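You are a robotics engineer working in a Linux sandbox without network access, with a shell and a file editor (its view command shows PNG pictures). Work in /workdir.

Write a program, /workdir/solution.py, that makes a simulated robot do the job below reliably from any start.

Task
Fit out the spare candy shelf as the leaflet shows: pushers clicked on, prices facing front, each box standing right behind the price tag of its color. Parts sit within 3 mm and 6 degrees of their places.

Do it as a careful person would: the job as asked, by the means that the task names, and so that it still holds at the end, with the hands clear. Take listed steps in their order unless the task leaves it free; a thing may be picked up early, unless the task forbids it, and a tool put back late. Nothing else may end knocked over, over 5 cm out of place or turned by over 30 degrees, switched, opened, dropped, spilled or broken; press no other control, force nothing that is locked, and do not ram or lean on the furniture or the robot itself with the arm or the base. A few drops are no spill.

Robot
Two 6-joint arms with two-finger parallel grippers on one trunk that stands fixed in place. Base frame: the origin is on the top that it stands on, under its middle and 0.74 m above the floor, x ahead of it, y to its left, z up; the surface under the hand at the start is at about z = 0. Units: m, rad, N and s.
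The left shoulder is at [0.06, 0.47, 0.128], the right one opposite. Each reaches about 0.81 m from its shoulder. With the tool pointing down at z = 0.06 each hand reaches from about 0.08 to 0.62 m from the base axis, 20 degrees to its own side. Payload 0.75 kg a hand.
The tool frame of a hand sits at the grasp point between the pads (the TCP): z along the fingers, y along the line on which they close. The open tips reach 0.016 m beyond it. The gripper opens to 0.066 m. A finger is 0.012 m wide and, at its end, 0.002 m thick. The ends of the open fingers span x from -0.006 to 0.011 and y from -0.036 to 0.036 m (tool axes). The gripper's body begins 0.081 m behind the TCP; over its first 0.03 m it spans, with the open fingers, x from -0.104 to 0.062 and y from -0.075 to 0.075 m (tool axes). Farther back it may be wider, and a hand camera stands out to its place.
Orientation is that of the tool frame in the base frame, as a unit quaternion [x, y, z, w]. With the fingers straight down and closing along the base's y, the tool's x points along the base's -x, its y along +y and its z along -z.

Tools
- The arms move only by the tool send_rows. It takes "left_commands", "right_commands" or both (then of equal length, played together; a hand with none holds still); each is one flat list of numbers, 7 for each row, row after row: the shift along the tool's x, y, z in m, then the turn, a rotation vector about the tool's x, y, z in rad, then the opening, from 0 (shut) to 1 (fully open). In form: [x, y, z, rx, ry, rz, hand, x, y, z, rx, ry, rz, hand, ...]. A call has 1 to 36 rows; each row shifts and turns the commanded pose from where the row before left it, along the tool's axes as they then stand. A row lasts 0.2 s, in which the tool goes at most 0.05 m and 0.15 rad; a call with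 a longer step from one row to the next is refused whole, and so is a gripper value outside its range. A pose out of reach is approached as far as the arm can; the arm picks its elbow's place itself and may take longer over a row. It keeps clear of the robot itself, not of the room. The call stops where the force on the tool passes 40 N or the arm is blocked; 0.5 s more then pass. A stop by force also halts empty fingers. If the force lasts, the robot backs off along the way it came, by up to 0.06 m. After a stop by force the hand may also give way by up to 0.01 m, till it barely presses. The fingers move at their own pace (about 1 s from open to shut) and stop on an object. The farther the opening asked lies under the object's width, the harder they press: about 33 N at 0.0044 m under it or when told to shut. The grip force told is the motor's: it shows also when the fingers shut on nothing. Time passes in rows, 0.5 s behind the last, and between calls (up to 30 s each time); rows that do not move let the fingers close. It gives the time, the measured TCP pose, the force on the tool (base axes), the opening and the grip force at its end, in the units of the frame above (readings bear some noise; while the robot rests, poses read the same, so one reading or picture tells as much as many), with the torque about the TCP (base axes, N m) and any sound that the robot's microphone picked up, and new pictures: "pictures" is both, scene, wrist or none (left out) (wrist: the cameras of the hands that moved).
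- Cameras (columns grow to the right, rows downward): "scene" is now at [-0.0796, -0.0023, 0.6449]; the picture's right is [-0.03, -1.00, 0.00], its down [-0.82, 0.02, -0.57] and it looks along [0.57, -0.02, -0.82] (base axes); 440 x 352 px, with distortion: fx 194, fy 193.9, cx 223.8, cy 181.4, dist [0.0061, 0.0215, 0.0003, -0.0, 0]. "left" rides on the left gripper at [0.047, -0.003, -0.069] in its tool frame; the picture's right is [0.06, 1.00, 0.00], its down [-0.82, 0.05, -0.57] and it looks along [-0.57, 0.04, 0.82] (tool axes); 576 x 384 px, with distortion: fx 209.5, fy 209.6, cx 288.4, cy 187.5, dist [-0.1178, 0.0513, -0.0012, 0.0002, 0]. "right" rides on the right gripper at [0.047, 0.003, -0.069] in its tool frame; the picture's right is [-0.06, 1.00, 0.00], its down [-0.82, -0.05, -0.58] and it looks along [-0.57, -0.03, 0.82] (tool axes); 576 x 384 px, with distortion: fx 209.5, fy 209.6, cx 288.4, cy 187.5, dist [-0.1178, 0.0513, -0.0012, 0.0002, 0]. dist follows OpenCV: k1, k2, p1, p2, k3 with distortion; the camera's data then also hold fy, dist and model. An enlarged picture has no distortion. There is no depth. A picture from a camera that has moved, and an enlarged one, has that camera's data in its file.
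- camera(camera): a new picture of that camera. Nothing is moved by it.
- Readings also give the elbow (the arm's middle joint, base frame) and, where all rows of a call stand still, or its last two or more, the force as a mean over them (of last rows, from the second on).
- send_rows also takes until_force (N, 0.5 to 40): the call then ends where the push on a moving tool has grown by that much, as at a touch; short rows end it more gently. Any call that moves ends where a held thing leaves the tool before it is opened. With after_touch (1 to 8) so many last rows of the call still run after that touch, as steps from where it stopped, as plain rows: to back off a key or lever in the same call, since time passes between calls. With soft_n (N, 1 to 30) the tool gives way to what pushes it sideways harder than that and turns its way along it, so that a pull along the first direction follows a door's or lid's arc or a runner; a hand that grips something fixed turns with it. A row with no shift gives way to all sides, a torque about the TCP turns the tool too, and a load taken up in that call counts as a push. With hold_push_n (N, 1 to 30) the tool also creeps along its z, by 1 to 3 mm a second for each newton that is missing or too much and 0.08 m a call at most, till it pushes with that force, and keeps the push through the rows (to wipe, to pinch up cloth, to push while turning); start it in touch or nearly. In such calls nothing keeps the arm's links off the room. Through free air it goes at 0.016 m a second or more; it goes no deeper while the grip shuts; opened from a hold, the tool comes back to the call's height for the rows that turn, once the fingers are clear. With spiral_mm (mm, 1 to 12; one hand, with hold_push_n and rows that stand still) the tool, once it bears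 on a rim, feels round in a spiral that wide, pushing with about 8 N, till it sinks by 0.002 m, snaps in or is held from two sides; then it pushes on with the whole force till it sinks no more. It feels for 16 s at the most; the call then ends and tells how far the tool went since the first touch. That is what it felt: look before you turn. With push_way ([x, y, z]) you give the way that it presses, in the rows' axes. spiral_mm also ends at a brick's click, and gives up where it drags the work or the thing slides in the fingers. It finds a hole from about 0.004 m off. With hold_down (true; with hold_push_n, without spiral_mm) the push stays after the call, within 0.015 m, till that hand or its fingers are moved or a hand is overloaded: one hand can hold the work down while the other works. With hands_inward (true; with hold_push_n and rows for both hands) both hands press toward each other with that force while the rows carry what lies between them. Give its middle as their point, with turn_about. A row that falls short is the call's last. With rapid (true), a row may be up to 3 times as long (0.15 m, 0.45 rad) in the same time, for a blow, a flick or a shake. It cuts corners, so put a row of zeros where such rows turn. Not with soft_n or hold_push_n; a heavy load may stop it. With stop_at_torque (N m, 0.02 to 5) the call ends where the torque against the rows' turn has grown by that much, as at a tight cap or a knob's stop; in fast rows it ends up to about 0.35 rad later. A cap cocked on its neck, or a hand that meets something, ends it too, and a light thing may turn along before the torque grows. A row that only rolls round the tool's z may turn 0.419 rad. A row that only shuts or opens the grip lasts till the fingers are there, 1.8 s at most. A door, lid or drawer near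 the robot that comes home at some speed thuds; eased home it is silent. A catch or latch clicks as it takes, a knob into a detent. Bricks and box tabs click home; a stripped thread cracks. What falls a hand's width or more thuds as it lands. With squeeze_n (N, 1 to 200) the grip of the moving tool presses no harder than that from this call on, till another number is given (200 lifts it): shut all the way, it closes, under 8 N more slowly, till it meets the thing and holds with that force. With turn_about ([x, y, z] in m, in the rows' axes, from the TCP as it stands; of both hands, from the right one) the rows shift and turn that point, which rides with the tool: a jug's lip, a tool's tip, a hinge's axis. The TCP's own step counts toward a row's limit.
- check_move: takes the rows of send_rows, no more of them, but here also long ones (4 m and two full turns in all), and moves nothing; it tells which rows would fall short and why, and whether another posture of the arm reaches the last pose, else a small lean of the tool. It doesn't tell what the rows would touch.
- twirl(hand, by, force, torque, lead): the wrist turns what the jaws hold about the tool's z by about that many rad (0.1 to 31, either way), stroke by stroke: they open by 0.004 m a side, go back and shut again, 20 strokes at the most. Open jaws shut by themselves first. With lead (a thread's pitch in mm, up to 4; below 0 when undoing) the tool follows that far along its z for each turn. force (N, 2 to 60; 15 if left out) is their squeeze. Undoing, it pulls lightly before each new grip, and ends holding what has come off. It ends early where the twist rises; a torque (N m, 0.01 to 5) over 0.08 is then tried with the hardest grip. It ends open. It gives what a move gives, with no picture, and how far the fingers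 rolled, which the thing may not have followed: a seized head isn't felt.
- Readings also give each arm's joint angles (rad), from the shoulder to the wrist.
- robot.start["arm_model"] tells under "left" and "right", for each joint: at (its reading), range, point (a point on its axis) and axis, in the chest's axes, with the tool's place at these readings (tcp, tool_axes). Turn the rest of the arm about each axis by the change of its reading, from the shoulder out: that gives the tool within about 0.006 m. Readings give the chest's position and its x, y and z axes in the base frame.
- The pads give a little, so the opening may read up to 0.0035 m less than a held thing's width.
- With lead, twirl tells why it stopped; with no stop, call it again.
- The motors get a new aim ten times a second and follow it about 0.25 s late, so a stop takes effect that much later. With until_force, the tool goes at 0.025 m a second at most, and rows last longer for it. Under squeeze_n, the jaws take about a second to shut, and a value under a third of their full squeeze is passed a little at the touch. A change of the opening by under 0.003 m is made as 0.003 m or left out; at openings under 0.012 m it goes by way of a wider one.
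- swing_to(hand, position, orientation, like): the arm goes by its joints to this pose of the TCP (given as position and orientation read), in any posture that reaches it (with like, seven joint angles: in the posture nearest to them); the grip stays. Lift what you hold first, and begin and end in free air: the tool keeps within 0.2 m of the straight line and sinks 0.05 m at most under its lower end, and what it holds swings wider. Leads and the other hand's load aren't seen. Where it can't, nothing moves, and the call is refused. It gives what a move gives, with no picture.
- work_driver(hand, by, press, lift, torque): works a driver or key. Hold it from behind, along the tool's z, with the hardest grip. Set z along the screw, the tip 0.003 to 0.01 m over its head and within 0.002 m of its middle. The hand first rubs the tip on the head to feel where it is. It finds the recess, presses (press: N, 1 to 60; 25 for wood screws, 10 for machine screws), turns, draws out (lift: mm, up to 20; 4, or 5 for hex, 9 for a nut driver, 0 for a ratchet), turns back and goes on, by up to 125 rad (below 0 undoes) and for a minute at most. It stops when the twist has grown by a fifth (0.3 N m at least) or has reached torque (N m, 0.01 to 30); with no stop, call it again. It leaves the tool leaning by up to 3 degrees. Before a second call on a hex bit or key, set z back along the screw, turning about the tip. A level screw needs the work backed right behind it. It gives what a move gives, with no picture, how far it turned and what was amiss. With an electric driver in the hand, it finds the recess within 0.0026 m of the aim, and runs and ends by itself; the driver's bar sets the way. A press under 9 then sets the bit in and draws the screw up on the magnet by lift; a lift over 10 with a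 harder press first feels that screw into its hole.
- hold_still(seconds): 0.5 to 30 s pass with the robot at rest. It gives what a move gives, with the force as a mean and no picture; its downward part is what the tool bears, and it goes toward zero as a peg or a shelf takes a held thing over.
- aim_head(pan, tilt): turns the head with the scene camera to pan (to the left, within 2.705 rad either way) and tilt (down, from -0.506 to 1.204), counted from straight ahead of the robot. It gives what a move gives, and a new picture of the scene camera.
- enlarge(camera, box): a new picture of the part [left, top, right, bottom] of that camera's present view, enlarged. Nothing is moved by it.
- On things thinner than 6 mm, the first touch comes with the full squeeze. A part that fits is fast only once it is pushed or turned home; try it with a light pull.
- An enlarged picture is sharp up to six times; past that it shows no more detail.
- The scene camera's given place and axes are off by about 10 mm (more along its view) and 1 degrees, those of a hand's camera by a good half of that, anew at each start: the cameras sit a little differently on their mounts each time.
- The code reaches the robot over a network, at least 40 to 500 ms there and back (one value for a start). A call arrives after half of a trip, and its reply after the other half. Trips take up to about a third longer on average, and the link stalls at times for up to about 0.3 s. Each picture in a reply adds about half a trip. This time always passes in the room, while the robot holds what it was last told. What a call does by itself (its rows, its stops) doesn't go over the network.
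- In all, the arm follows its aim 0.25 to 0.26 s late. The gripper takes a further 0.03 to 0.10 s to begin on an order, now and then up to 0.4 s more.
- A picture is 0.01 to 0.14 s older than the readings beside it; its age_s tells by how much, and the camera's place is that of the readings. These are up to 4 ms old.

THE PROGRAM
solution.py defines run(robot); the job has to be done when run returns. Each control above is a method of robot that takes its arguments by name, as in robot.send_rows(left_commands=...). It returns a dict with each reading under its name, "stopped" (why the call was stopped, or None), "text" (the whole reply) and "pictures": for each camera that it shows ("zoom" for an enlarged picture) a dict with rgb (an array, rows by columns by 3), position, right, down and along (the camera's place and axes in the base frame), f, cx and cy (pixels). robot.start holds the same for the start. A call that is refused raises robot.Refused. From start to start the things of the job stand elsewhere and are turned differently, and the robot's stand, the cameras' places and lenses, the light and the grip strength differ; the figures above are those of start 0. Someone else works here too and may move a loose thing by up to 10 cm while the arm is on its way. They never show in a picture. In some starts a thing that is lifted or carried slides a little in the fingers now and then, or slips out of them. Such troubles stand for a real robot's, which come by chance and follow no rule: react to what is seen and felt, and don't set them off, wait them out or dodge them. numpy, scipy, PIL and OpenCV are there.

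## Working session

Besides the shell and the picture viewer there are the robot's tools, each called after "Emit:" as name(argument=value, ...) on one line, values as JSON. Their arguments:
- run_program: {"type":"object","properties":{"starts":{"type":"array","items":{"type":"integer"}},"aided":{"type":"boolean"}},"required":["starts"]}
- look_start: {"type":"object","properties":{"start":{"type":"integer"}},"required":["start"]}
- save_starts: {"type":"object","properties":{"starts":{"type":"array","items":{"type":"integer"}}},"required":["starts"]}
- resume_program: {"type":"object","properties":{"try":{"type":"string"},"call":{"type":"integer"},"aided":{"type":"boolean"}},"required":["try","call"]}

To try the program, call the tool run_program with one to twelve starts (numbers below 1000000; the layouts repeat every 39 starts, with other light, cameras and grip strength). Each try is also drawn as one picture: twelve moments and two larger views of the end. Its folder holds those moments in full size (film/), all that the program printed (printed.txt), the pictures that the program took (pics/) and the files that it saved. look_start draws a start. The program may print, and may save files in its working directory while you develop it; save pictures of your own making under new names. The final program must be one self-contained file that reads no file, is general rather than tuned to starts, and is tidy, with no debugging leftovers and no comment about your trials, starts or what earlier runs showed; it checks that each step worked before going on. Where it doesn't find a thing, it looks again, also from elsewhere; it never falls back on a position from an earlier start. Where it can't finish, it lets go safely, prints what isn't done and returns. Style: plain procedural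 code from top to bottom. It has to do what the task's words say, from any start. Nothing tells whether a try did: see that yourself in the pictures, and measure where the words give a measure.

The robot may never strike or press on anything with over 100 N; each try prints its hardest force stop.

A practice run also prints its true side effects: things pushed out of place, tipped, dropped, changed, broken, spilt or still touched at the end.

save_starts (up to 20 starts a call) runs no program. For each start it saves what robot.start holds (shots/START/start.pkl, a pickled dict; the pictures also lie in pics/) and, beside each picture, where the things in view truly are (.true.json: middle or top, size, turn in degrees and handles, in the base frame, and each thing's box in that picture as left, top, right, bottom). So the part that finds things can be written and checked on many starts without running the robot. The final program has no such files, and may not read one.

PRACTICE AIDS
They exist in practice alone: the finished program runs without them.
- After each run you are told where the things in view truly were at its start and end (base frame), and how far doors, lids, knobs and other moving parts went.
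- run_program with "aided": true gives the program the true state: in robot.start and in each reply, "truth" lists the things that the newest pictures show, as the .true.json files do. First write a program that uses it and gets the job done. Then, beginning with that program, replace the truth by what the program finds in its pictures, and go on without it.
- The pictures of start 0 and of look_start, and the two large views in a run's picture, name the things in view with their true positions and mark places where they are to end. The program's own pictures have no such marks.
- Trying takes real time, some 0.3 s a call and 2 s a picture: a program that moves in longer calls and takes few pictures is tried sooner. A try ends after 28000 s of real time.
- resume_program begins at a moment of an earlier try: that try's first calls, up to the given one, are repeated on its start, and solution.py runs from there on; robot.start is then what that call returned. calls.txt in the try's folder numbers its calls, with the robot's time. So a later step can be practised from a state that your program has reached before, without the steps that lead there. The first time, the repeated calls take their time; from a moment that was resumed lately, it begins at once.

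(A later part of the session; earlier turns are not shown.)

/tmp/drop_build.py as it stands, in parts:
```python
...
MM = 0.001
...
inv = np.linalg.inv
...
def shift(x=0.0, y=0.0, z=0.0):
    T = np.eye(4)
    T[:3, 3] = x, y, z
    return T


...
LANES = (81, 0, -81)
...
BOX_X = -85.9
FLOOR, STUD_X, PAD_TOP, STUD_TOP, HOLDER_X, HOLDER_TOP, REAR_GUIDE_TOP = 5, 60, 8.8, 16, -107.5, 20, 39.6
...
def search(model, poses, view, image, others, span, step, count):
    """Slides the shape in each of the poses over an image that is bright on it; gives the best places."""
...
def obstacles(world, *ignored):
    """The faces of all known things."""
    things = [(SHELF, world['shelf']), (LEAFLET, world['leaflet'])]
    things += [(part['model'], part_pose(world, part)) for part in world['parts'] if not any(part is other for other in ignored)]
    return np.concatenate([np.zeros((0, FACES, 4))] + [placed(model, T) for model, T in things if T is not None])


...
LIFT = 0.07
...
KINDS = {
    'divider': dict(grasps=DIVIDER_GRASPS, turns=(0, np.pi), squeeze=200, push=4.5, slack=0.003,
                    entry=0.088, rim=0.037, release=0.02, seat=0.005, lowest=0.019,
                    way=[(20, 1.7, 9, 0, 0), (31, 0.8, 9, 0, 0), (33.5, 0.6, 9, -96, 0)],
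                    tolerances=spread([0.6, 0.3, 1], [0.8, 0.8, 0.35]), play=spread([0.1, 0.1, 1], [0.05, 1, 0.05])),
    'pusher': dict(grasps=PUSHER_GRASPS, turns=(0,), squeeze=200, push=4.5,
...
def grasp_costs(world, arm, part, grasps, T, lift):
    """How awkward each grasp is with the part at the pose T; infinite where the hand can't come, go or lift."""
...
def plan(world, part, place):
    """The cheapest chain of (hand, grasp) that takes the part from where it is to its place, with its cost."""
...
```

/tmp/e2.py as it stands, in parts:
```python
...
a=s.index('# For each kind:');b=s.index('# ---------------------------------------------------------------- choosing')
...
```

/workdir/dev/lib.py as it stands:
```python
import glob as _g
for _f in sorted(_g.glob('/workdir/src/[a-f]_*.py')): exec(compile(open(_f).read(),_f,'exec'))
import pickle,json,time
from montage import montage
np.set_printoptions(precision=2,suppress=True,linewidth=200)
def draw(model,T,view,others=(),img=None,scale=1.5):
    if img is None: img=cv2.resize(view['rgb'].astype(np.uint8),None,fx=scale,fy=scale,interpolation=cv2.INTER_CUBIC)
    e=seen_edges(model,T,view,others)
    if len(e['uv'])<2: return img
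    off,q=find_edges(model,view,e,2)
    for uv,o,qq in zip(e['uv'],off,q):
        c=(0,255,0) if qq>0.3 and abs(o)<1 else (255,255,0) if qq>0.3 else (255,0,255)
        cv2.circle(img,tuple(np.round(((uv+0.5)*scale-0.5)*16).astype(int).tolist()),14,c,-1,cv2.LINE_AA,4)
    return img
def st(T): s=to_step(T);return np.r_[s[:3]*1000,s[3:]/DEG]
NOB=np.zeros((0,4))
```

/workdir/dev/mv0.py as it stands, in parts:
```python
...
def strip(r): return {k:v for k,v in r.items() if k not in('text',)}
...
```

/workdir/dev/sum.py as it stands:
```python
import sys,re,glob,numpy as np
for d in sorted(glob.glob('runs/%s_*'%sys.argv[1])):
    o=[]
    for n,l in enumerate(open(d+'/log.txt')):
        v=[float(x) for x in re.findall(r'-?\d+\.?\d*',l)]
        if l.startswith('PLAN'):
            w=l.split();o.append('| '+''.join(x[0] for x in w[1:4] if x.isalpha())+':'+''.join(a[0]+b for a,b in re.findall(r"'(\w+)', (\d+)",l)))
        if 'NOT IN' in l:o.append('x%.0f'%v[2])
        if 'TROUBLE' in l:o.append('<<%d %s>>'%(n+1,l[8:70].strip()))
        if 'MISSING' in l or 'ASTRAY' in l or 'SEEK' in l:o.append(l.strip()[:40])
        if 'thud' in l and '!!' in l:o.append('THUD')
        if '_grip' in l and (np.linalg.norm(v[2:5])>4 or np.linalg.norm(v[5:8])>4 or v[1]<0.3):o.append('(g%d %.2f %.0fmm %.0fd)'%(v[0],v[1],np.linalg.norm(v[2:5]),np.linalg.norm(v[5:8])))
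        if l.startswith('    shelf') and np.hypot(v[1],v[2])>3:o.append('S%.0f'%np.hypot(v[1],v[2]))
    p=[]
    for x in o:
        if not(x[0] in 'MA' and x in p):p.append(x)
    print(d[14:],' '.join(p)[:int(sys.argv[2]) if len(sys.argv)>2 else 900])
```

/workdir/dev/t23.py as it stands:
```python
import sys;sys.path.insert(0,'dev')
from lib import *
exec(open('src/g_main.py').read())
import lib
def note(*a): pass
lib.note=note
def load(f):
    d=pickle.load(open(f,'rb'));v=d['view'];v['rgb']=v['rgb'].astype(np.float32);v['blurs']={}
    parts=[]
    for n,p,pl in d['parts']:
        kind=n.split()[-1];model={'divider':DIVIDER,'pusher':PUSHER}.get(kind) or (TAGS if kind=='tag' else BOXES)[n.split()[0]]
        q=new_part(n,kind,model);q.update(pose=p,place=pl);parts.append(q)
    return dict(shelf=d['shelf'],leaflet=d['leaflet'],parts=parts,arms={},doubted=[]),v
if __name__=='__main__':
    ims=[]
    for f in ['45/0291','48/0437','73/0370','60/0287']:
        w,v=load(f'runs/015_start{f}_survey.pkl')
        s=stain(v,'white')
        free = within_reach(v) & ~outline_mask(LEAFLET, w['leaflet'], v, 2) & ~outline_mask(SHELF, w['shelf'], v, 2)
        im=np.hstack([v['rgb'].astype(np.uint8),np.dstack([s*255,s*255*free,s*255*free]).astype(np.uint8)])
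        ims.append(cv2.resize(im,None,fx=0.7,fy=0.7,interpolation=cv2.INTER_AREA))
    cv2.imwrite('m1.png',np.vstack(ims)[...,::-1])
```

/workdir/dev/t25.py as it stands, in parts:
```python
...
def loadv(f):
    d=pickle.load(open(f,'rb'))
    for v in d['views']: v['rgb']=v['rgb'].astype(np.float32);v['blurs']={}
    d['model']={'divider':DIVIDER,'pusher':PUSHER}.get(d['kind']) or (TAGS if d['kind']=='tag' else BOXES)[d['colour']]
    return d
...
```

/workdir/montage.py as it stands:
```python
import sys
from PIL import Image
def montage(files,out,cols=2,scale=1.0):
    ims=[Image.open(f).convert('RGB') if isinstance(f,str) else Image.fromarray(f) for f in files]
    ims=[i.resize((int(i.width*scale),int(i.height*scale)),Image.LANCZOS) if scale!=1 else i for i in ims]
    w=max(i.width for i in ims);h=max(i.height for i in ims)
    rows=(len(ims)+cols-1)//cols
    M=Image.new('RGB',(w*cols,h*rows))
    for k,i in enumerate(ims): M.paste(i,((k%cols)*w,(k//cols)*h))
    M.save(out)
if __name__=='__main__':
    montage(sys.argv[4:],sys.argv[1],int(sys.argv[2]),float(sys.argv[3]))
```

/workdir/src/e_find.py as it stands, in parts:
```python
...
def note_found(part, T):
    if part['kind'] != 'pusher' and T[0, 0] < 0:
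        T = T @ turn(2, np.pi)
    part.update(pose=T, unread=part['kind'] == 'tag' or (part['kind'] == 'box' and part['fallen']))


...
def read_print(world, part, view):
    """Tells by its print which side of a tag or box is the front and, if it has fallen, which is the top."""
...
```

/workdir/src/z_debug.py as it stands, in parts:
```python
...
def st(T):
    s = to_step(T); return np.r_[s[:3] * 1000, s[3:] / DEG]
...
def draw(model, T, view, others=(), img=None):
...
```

```bash
cd /workdir; cat > dev/dr.py <<'E'
import sys,re,glob
for d in sorted(glob.glob('runs/%s*'%sys.argv[1])):
    print('==',d);on=None;o=[]
    for n,l in enumerate(open(d+'/log.txt')):
        if l.startswith('DROP'):
            on=' '.join(l.split('[')[0].split()[1:-1]);o=['%d '%(n+1)+re.sub(r'\s+',' ',l.split(']')[0])]
        elif on:
            if l.startswith('PLAN'):
                if on not in l: print(' '.join(o)[:int(sys.argv[2])]);on=None;continue
                o.append('| '+l.split()[len(on.split())+1]+':'+''.join(a[0]+b for a,b in re.findall(r"'(\w+)', (\d+)",l)))
            elif '_seek' in l:o.append('s%s=%s'%(l.split()[0][:4],(re.findall(r' (\d\.\d\d) ',l) or ['-'])[0]))
            elif l.startswith('TROUBLE'):o.append('<%d %s>'%(n+1,l[8:].split('[')[0].replace(on,'').replace('the ','').strip()[:34]))
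            elif 'ASTRAY' in l or l.startswith('   read'):o.append(l.strip()[:6])
    if on:print(' '.join(o)[:int(sys.argv[2])])
E
python3 dev/dr.py 019 520
```

```text
== runs/019_start10
30 DROP divider A [371.4 296.9 27.1 2.2 0.6 -4.3 <31 left arm stopped:  slipped out> s0091=0.36 s0095=0.36 s0098=0.36 s0101=0.92 s0104=0.36 s0107=1.15 s0110=1.13 | 2.0:l36 | 4.1:l19
251 DROP red price tag D [274.8 34.3 45. -1.4 -0.4 -0.6 <252 right arm stopped:  slipped out> s0456=1.17 s0459=1.13 read r | inf: <262 no way was found to take  to its p> s0472=0.80 s0475=0.28 s0478=- s0481=- <274 is not to be seen> s0494=- s0497=- s0501=- <285 is not to be seen> s0514=1.17 s0517=0.37 s0520=- s0523=- <297 is not to be seen> <298 GIVEUP>
1085 DROP green box A [ 485.7 -414.9 23.9 0.1 0.8 4.  <1092 shelf is not to be seen> | 9.2:r0 <1095 shelf is not to be seen> | 11.9:r0l116r44 <1099 is not where it was> | 11.9:r0l117r44 <1103 is not where it was> | 12.0:r0l135r44 <1107 is not where it was> <1108 GIVEUP> ASTRAY
== runs/019_start15
138 DROP pusher A [373.7 227.3 43.6 -75.9 -64. -74.8 <141 is not where it was> | 6.9:l0r30 | 7.8:l116r28 | 7.4:l117r26
527 DROP yellow price tag C [260.5 -84.5 106.8 8.3 -0.9 5.8 <528 right arm stopped:  slipped out> s0832=1.30 s0835=1.29 | inf: <539 no way was found to take  to its p> s0848=1.21 s0851=0.42 s0854=- s0857=- <553 is not to be seen> s0870=1.24 s0873=1.19 | inf: <564 no way was found to take  to its p> s0887=1.33 s0890=1.12 | inf: <575 no way was found to take  to its p> <576 GIVEUP>
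607 DROP red box D [238.1 105.1 64.8 -1.1 -0.6 2.2 <608 right arm stopped:  slipped out> s0958=1.11 s0962=1.11 | 2.3:l44 read r | 1.1:l0
== runs/019_start16
123 DROP pusher C [500.5 94.5 135. -0.7 -9.3 -3.3 <125 left arm stopped:  slipped out> s0229=0.76 s0232=0.37 s0235=0.97 s0238=0.95 | 4.6:r31 | 3.8:l23 | 7.3:l116r27
253 DROP red price tag D [282.4 17.1 46.4 -2.1 -1.2 -1.7 <254 right arm stopped:  slipped out> s0455=1.22 s0458=1.21 read r | 2.7:l220
453 DROP green box C [ 413.2 -150.4 117. 7.1 0.1 -48.7 <454 right arm stopped:  slipped out> s0741=0.74 s0744=0.35 s0747=0.33 s0750=0.53 s0753=0.74 read g | inf: <473 no way was found to take  to its p> s0765=0.49 s0768=- s0771=0.52 s0775=0.53 <489 is not to be seen> s0788=0.80 s0791=0.63 read g | inf: <503 no way was found to take  to its p> s0804=0.44 s0807=- s0810=- <518 is not to be seen> <519 GIVEUP>
== runs/019_start19
42 DROP divider B [286.4 273. 74.2 -0.4 1. -9.2 <43 left arm stopped:  slipped out> s0113=1.09 s0116=0.97 | 1.7:l34 | 2.4:l38
289 DROP red price tag B [ 400.3 -287.1 72.6 -0. -1.2 0.2 <290 right arm stopped:  slipped out> s0506=1.17 s0509=0.93 read r | 9.0:r362l164 <303 no place was found to pass  from h> | 6.4:r0l162
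454 DROP red box B [ 319.8 -413.9 74.4 0.5 -0.8 54.1 <455 right arm stopped:  slipped out> s0748=1.23 s0751=1.19 read r | inf: <468 no way was found to take  to its p> s0763=0.33 s0766=- s0769=0.51 s0772=0.49 <483 is not to be seen> s0785=- s0788=- s0791=1.18 s0794=1.17 read r | inf: <500 no way was found to take  to its p> s0808=- s0811=- s0814=1.23 s0817=1.22 read r | inf: <517 no way was found to take  to its p> <518 GIVEUP>
== runs/019_start2
151 DROP pusher C [302.6 111.1 103.5 0.9 0.7 -11.4 <152 left arm stopped:  slipped out> s0286=1.26 s0289=1.08 | inf: <161 no way was found to take  to its p> s0301=0.64 s0304=0.27 s0307=0.38 s0310=0.64 s0313=0.10 | 7.5:l116r29 s0384=0.97 s0387=1.05 | inf: <218 no way was found to take  to its p> s0399=1.25 s0402=1.09 | inf: <227 no way was found to take  to its p> s0414=1.04 s0417=1.10 | inf: <236 no way was found to take  to its p> s0429=1.23 s0432=0.98 | inf: <245 no way was found to take  to its p> s0444=0.22 s0
351 DROP yellow price tag B [ 261.8 -222.3 75.1 -0.1 -1.2 -19.3 <352 right arm stopped:  slipped out> s0606=1.19 s0610=1.12 read y | 1.7:r135
436 DROP red box D [218.1 105. 63.7 -1.5 1. -12.1 <437 right arm stopped:  slipped out> s0729=1.11 s0732=1.10 | 2.2:l44 read r | 1.1:l0
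== runs/019_start23
185 DROP pusher C [330.9 6.6 187.1 4. -8.7 8.3 <187 right arm stopped:  slipped out> s0337=1.04 s0341=1.04 | 7.5:l114r27
546 DROP yellow price tag A [ 357.9 -318.8 26.5 -0. -0.1 0.1 <547 right arm stopped:  slipped out> s0818=1.04 s0821=1.02 | 1.7:r135 read y | 0.9:r0
700 DROP yellow box C [ 289.2 -296.1 79.3 -0.5 0.5 2.4 <701 right arm stopped:  slipped out> s1031=1.13 s1035=1.13 read y | 2.9:r156
== runs/019_start26
113 DROP pusher B [207.7 223.1 75.2 -0.3 0.1 11.5 <114 left arm stopped:  slipped out> s0211=1.17 s0214=0.88 | 2.6:l26 | 3.1:l24 | 7.5:l117r28
292 DROP green price tag C [248.9 -28.5 109.3 5.3 -1. 14.  <293 right arm stopped:  slipped out> s0509=1.33 s0512=1.32 | 9.4:l356r165 read g | 6.2:l0r165
494 DROP yellow box A [ 314.3 -346.8 26. 0.1 0.2 21.6
== runs/019_start37
187 DROP pusher B [293.9 211.9 65.9 -1. 0.9 9.2 <188 right arm stopped:  slipped out> s0323=1.05 s0327=0.80 | 7.3:l117r27
330 DROP yellow price tag D [ 274.8 -107.2 44.3 -1.3 -0.4 -3.1 <331 right arm stopped:  slipped out> s0564=1.20 s0567=1.18 read y | 10.3:r361l98
457 DROP green box D [302.4 -33. 63.2 -4.5 -0.8 -2.5 <458 right arm stopped:  slipped out> s0746=1.11 s0749=1.01 read g | 2.4:r45
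```

```bash
cd /workdir && cat > dev/t41.py <<'E'
from t25 import *
def case(run,call):
    d=loadv(f'runs/{run}/{call}_seek.pkl')
    f=[f for f in sorted(glob.glob(f'runs/{run}/*_survey.pkl')) if f.split('/')[-1][:4]<call][-1]
    w,head=load(f);w['arms']={h:dict(a,part=None) for h,a in d['arms'].items()};w['scene']=head['T'];w['chance']=np.random.default_rng(0)
    p=[p for p in w['parts'] if p['pose'] is None and p['model'] is d['model']][0]
    p['fallen']=True;note_found(p,d['T'])
    for v in d['views']:read_print(w,p,v)
    lane={'red':0,'green':1,'yellow':2}.get(d['colour'],2)
    place=({'box':BOX_X,'tag':HOLDER_X,'pusher':STUD_X}[p['kind']]*MM,LANES[lane]*MM)
    return w,p,place,d
CASES=[('019_start19','0751'),('019_start16','0753'),('019_start10','0459'),('019_start15','0835'),('019_start2','0289')]
if __name__=='__main__':
  ims=[]
  for c in CASES:
    w,p,place,d=case(*c);g=KINDS[p['kind']]['grasps']
    print(c,p['name'],st(inv(w['shelf'])@p['pose']@shift(*p['model']['middle'])))
    for h,a in w['arms'].items():
        k=grasp_costs(w,a,p,g,p['pose'],LIFT);print('  ',h,np.flatnonzero(np.isfinite(k)),k[np.isfinite(k)])
    print('  ',plan(w,p,place))
    ims+=[draw(p['model'],p['pose'],v,obstacles(w,p),None,1) for v in d['views']]
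  montage(ims,'m1.png',4,0.7)
E
sed -i 's/^def note(\*a): pass/def note(*a): pass\ndef dbg(*a): pass\nlib.dbg=dbg/' dev/t23.py; python3 dev/t41.py
```

```text
('019_start19', '0751') red box [  41.08 -341.26   16.49  -48.52   79.99   48.53]
   left [] []
   right [] []
   (inf, [])
('019_start16', '0753') green box [ -52.11  -77.46   26.16 -118.2   -16.69  117.92]
   left [] []
   right [] []
   (inf, [])
('019_start10', '0459') red price tag [-73.42  90.93   6.05   7.58  91.71  -7.46]
   left [] []
   right [] []
   (inf, [])
('019_start15', '0835') yellow price tag [-79.4  -89.8    6.19   1.44  89.    -1.92]
   left [] []
   right [] []
   (inf, [])
('019_start2', '0289') pusher [-2.69 87.2  41.96 28.72 44.68 -9.98]
   left [] []
   right [] []
   (inf, [])
```

View /workdir/m1.png

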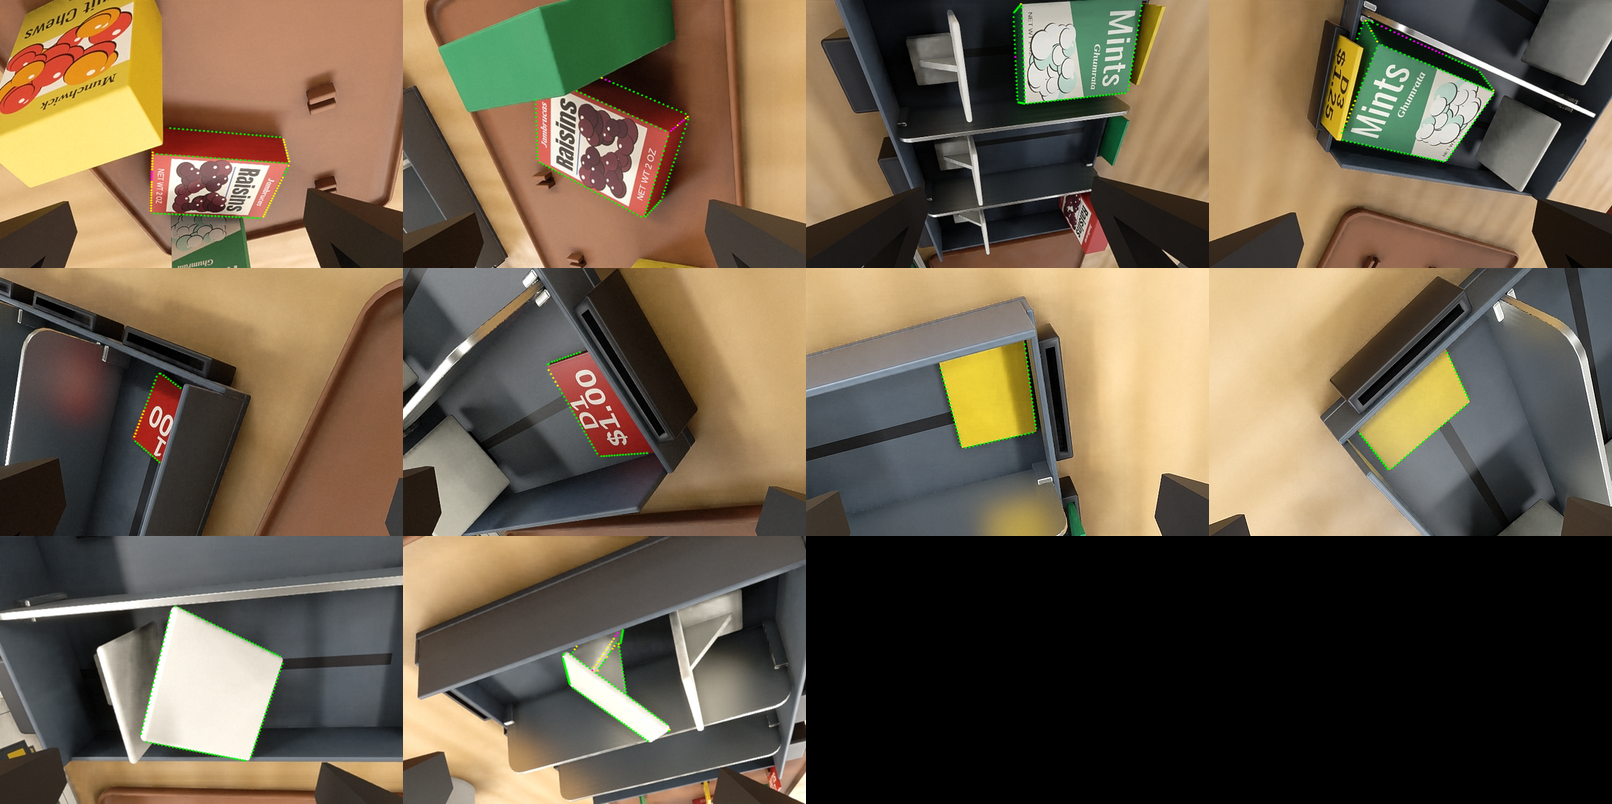

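```bash
cd /workdir && sed -n 1078,1110p runs/019_start10/log.txt | cut -c1-200; sed -n 492,502p runs/019_start26/log.txt | cut -c1-200; ls runs/019_start10 | tail -42 | tr '\n' ' '; python3 dev/sum.py 019 2500 | grep "^10"
```

```text
   1458_stock green price tag like 0.87 off [ 0.1  0.1  0.  -0.3  0.2  0. ] 1836.9
   1458_stock yellow price tag like 0.84 off [ 0.2  0.2 -0.1 -0.4  0.7  0. ] 1836.9
   1458_stock red box like 0.76 off [ 1.9  0.9  0.   0.   0.  -0.9] 1836.9
PLAN green box 2.2 [('right', 44)] 1836.9
   1467_take green box like 0.87 moved [-1.4  2.   1.9  0.4 -0.1 -0.3] 1845.1
   1470_take green box like 0.87 moved [ 0.1  0.2 -0.1  0.  -0.1 -0.1] 1848.8
   closed 0.0246 [ 0.   1.3 -1.3  0.6 -0.   0.4]
DROP green box A [ 485.7 -414.9   23.9    0.1    0.8    4. ] [1858.0, 1475]
    shelf 0.75 [-0.1 -0.   0. ]
    view scene 0.77 [-0.1 -0.   0.4  0.  -0.1 -0. ]
    view left 0.60 [ 0.9 -0.1  0.3 -0.1  0.  -0. ]
    view right 0.57 [ 0.3 -0.8  0.6  0.3  0.1 -0.1]
   1486_grip green box like 0.19 moved [-2.5 -1.4  8.7 -0.8 19.5  0. ] 1880.2
    shelf 0.26 [  6.2 -24.7   7. ]
TROUBLE the shelf is not to be seen [1908.1, 1508] 
PLAN green box 9.2 [('right', 0)] 1913.4
    shelf 0.30 [  8.5 -25.9   8.3]
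TROUBLE the shelf is not to be seen [1917.5, 1519] 
PLAN green box 11.9 [('right', 0), ('left', 116), ('right', 44)] 1917.5
   1523_grip green box like 0.07 moved [-0.6  0.  -0.6  0.6  7.8  0. ] 1931.2
   1526_take green box none 1939.0
TROUBLE the green box is not where it was [1941.5, 1528] 
PLAN green box 11.9 [('right', 0), ('left', 117), ('right', 44)] 1941.5
   1531_grip green box like 0.10 moved [10.3  0.   6.5  0.6  1.8 -0.2] 1948.0
   1534_take green box none 1953.8
TROUBLE the green box is not where it was [1956.3, 1536] 
PLAN green box 12.0 [('right', 0), ('left', 135), ('right', 44)] 1956.3
   1540_grip green box like 0.14 moved [ 0.5  0.   0.6  0.1 13.3 -0.2] 1969.7
   1543_take green box none 1975.8
TROUBLE the green box is not where it was [1978.3, 1545] 
TROUBLE GIVEUP
    shelf 0.29 [  6.4 -25.9   7. ]
   1560_stock divider like 0.86 off [-0.1  0.1 -0.5 -0.  -0.2 -0. ] 2000.4
   0776_take yellow box like 0.87 moved [-0.5  0.1 -0.2 -0.1  0.2 -0.1] 1224.9
   closed 0.0248 [-0.3  0.5  0.7  0.  -0.2  0.6]
DROP yellow box A [ 314.3 -346.8   26.     0.1    0.2   21.6] [1232.9, 780]
    shelf 0.70 [-0.  0. -0.]
    view scene 0.74 [-0.   0.  -0.2  0.  -0.1  0. ]
    view left 0.79 [-0.2 -0.7  0.8 -0.2 -0.1  0.2]
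    view right 0.70 [0.2 0.1 0.6 0.  0.2 0.1]
   0790_grip yellow box like 0.32 moved [ 1.6 -1.   4.1 -0.6 -0.2 -0.4] 1248.5
    shelf 0.72 [0. 0. 0.]
    view scene 0.74 [ 0.2  0.  -0.3 -0.  -0.   0. ]
    view left 0.75 [-0.3 -0.8  0.6 -0.2 -0.1  0.1]
1467_take.jpg 1470_take.jpg 1486_grip.jpg 1523_grip.jpg 1526_take.jpg 1531_grip.jpg 1534_take.jpg 1540_grip.jpg 1543_take.jpg 1566_survey.jpg 1569_take.jpg 1572_take.jpg 1584_grip.jpg 1592_grip.jpg 1613_grip.jpg 1620_done.jpg 1620_done.pkl 1631_survey.jpg 1634_take.jpg 1638_take.jpg 1648_grip.jpg 1656_grip.jpg 1678_grip.jpg 1683_grip.jpg 1692_grip.jpg 1699_done.jpg 1699_done.pkl 1710_survey.jpg 1713_take.jpg 1716_take.jpg 1726_grip.jpg 1734_grip.jpg 1753_grip.jpg 1760_done.jpg 1760_done.pkl calls.txt film film.png log.txt pics printed.txt solution.py 10 | d:l36 <<31 the left arm stopped: the divider slipped out [157.8, 78]>> MISSING divider SEEK divider [ 95.2 559.4  20. ] SEEK divider [ 63.4 491.3  20. ] SEEK divider [124.6 518.7  20. ] SEEK divider [378.3 -45.2   0. ] SEEK divider [381.1 234.8   0. ] | d:l36 | d:l19 | p:l25 | p:l23 | p:r51 | rpt:r134 <<252 the right arm stopped: the red price tag slipped out [705.5, 4>> MISSING red price tag SEEK red price tag [288.8  67.6  20. ] | rpt: <<262 no way was found to take the red price tag to its place [736.3>> SEEK red price tag [378.8 -46.    0. ] SEEK red price tag [381.7 233.9   0. ] SEEK red price tag [ 375.8 -326.     0.  <<274 the red price tag is not to be seen [782.3, 481]>> SEEK red price tag [378.8 -46.    0. ] SEEK red price tag [381.7 233.9   0. ] SEEK red price tag [ 375.8 -326.     0.  <<285 the red price tag is not to be seen [812.9, 501]>> SEEK red price tag [378.8 -46.    0. ] SEEK red price tag [381.7 233.9   0. ] SEEK red price tag [ 375.8 -326.     0.  <<297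 the red price tag is not to be seen [850.4, 523]>> <<298 GIVEUP>> | gpt:r165 x10 | ypt:r165 | rb:r47 x3 x3 x3 x2 x3 x3 x3 x3 x3 x3 x2 x4 <<669 the red box doesn't go in [1307.3, 963]>> | rb:r0 x2 x2 x2 x2 x3 x3 ASTRAY red box | rb:l44 x4 x4 | rb:l44 | rb:l44 x3 x3 x2 | gb:r44 (g1486 0.19 9mm 20d) S25 <<1092 the shelf is not to be seen [1908.1, 1508]>> | gb:r0 S27 <<1095 the shelf is not to be seen [1917.5, 1519]>> | gb:r0l116r44 (g1523 0.07 1mm 8d) <<1099 the green box is not where it was [1941.5, 1528]>> | gb:r0l117r44 (g1531 0.10 12mm 2d) <<1103 the green box is not where it was [1956.3, 1536]>> | gb:r0l135r44 (g1540 0.14 1mm 13d) <<1107 the green box is not where it was [1978.3, 1545]>> <<1108 GIVEUP>> S27 | rb:l42 | rb:l42 x3 <<1220 GIVEUP>> | yb:r45
```

```bash
cd /workdir && python3 montage.py m1.png 1 0.8 runs/019_start10/1486_grip.jpg runs/019_start10/1523_grip.jpg runs/019_start26/0790_grip.jpg; sed -n 502,540p runs/019_start26/log.txt | grep -v -E "view|lower|shelf" | cut -c1-200 | head
```

```text
   0798_grip yellow box like 0.53 moved [-0.3  0.7 20.4 -0.2  0.3  0.1] 1258.0
   0805_grip yellow box like 0.59 moved [-0.1  1.  -0.1  0.5  0.   0.2] 1264.7
   0812_done yellow box like 0.75 off [ 0.1 -0.4 -0.  -0.  -0.   0. ] 1272.0
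   0816_stock divider like 0.89 off [ 0.2 -0.1 -0.4  0.   0.4  0. ] 1283.3
   0816_stock divider like 0.88 off [ 0.  -0.  -0.5  0.   0.1 -0. ] 1283.3
   0816_stock red price tag like 0.79 off [ 0.1 -0.1  0.   0.2  0.4  0. ] 1283.3
   0816_stock green price tag like 0.82 off [ 0.1  0.3 -0.1 -0.7  0.4  0. ] 1283.3
   0816_stock yellow price tag like 0.77 off [ 0.   0.1 -0.  -0.4 -0.   0. ] 1283.3
   0816_stock red box like 0.87 off [-0.6 -0.7  0.  -0.   0.  -0.5] 1283.3
   0816_stock green box like 0.75 off [ 0.4 -0.7 -0.   0.  -0.   0.4] 1283.3
```

View /workdir/m1.png

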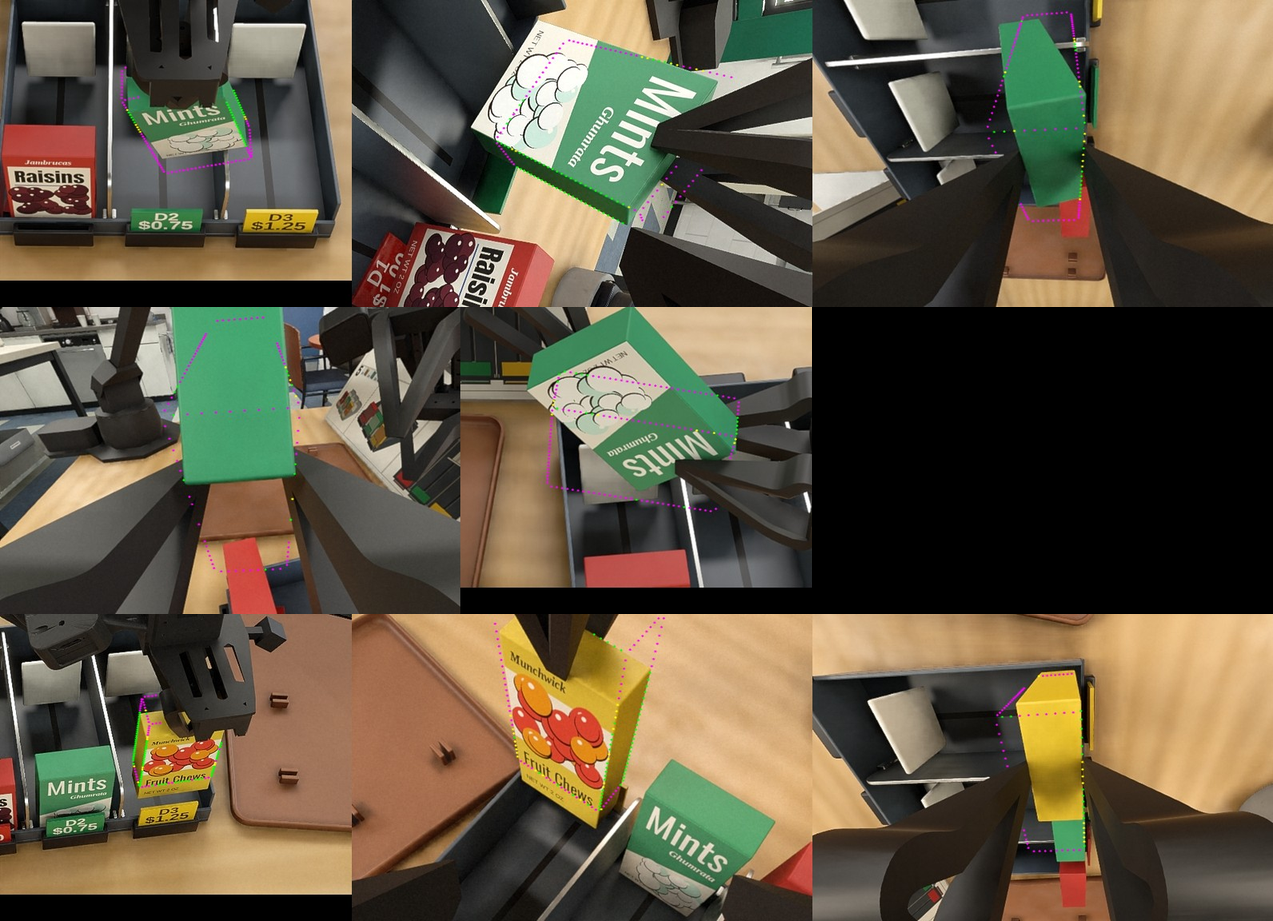

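```bash
cd /workdir && python3 - <<'E'
import re,glob,numpy as np,collections
S=collections.defaultdict(list);sh=[]
for f in glob.glob('runs/01[789]*/log.txt'):
    for l in open(f):
        m=re.search(r'_grip (.*) like (-?\d\.\d+)',l)
        if m:S[m[1].split()[-1]].append((float(m[2]),f[5:16]))
        m=re.match(r'    shelf (\d\.\d+)',l)
        if m:sh.append(float(m[1]))
for k,v in S.items():print(k,len(v),np.percentile([x[0] for x in v],[5,25,50]),sorted(v)[:9])
print(np.percentile(sh,[0.2,1,5,25,50]))
E
```

```text
divider 203 [0.48  0.555 0.61 ] [(0.35, '019_start15'), (0.37, '017_start23'), (0.37, '018_start30'), (0.39, '019_start23'), (0.43, '017_start23'), (0.44, '018_start30'), (0.45, '019_start23'), (0.46, '018_start30'), (0.47, '017_start23')]
pusher 220 [0.54 0.62 0.67] [(0.26, '019_start15'), (0.44, '017_start15'), (0.45, '018_start3/'), (0.46, '017_start3/'), (0.46, '018_start21'), (0.46, '019_start15'), (0.53, '017_start10'), (0.53, '018_start38'), (0.54, '017_start22')]
tag 387 [0.66 0.74 0.82] [(0.56, '019_start19'), (0.59, '017_start19'), (0.6, '017_start23'), (0.6, '019_start23'), (0.61, '019_start19'), (0.62, '017_start15'), (0.62, '018_start2/'), (0.63, '018_start2/'), (0.65, '017_start19')]
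box 418 [0.397 0.54  0.6  ] [(0.07, '019_start10'), (0.1, '019_start10'), (0.14, '019_start10'), (0.19, '019_start10'), (0.22, '019_start16'), (0.22, '019_start16'), (0.22, '019_start16'), (0.25, '019_start16'), (0.25, '019_start16')]
[0.29898 0.63    0.68    0.73    0.77   ]
```

```bash
cd /workdir && grep -h "_grip .*box like 0\.[0-3]" runs/01[78]*/log.txt | cut -c1-120; grep -n "_grip .* like 0\.[0-3]" runs/019_start1[56]/log.txt | cut -c1-150 | head -12; n=$(grep "_grip pusher like 0.26" runs/019_start15/log.txt | awk '{print $1}'); m=$(grep "_grip divider like 0.35" runs/019_start15/log.txt | awk '{print $1}'); k=$(grep "_grip divider like 0.37" runs/018_start30/log.txt | awk '{print $1}'); python3 montage.py m1.png 1 0.9 runs/019_start15/$n.jpg runs/019_start15/$m.jpg runs/018_start30/$k.jpg
```

```text
runs/019_start15/log.txt:33:   0084_grip divider like 0.35 moved [-6.3 -0.7  9.7  0.3  0.5 -0.6] 203.1
runs/019_start15/log.txt:139:   0246_grip pusher like 0.26 moved [  5.9  -1.1   8.7  -0.5 -11.4   0.1] 480.4
runs/019_start16/log.txt:573:   0880_grip yellow box like 0.26 moved [ 1.6 -0.   0.7  1.1 -7.2  1. ] 1446.2
runs/019_start16/log.txt:579:   0888_grip yellow box like 0.37 moved [ -0.   -0.2   1.3  -0.7 -11.5  -0.5] 1453.9
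runs/019_start16/log.txt:584:   0897_grip yellow box like 0.22 moved [-3.4 -0.7  4.7 -0.3 -0.8  0.9] 1467.5
runs/019_start16/log.txt:604:   0916_grip yellow box like 0.25 moved [-2.2 -1.   3.3 -0.7 -8.6  0.6] 1490.1
runs/019_start16/log.txt:610:   0922_grip yellow box like 0.25 moved [ 2.1  0.2 -2.1 -0.1 -3.1  0.2] 1494.9
runs/019_start16/log.txt:615:   0931_grip yellow box like 0.25 moved [ 0.7  0.2 -0.3 -0.3 -3.2  0.1] 1507.0
runs/019_start16/log.txt:636:   0951_grip yellow box like 0.22 moved [-0.3 -0.2  1.  -0.2 -2.9  0. ] 1531.0
runs/019_start16/log.txt:642:   0957_grip yellow box like 0.38 moved [ 0.1  0.   0.4 -0.3 -2.9  0.3] 1535.6
runs/019_start16/log.txt:647:   0968_grip yellow box like 0.22 moved [ 0.4  0.1 -0.1  0.  -0.2  0. ] 1549.2
runs/019_start16/log.txt:665:   0986_grip yellow box like 0.36 moved [-1.1  0.1  1.5  0.2 -0.4 -0. ] 1569.9
```

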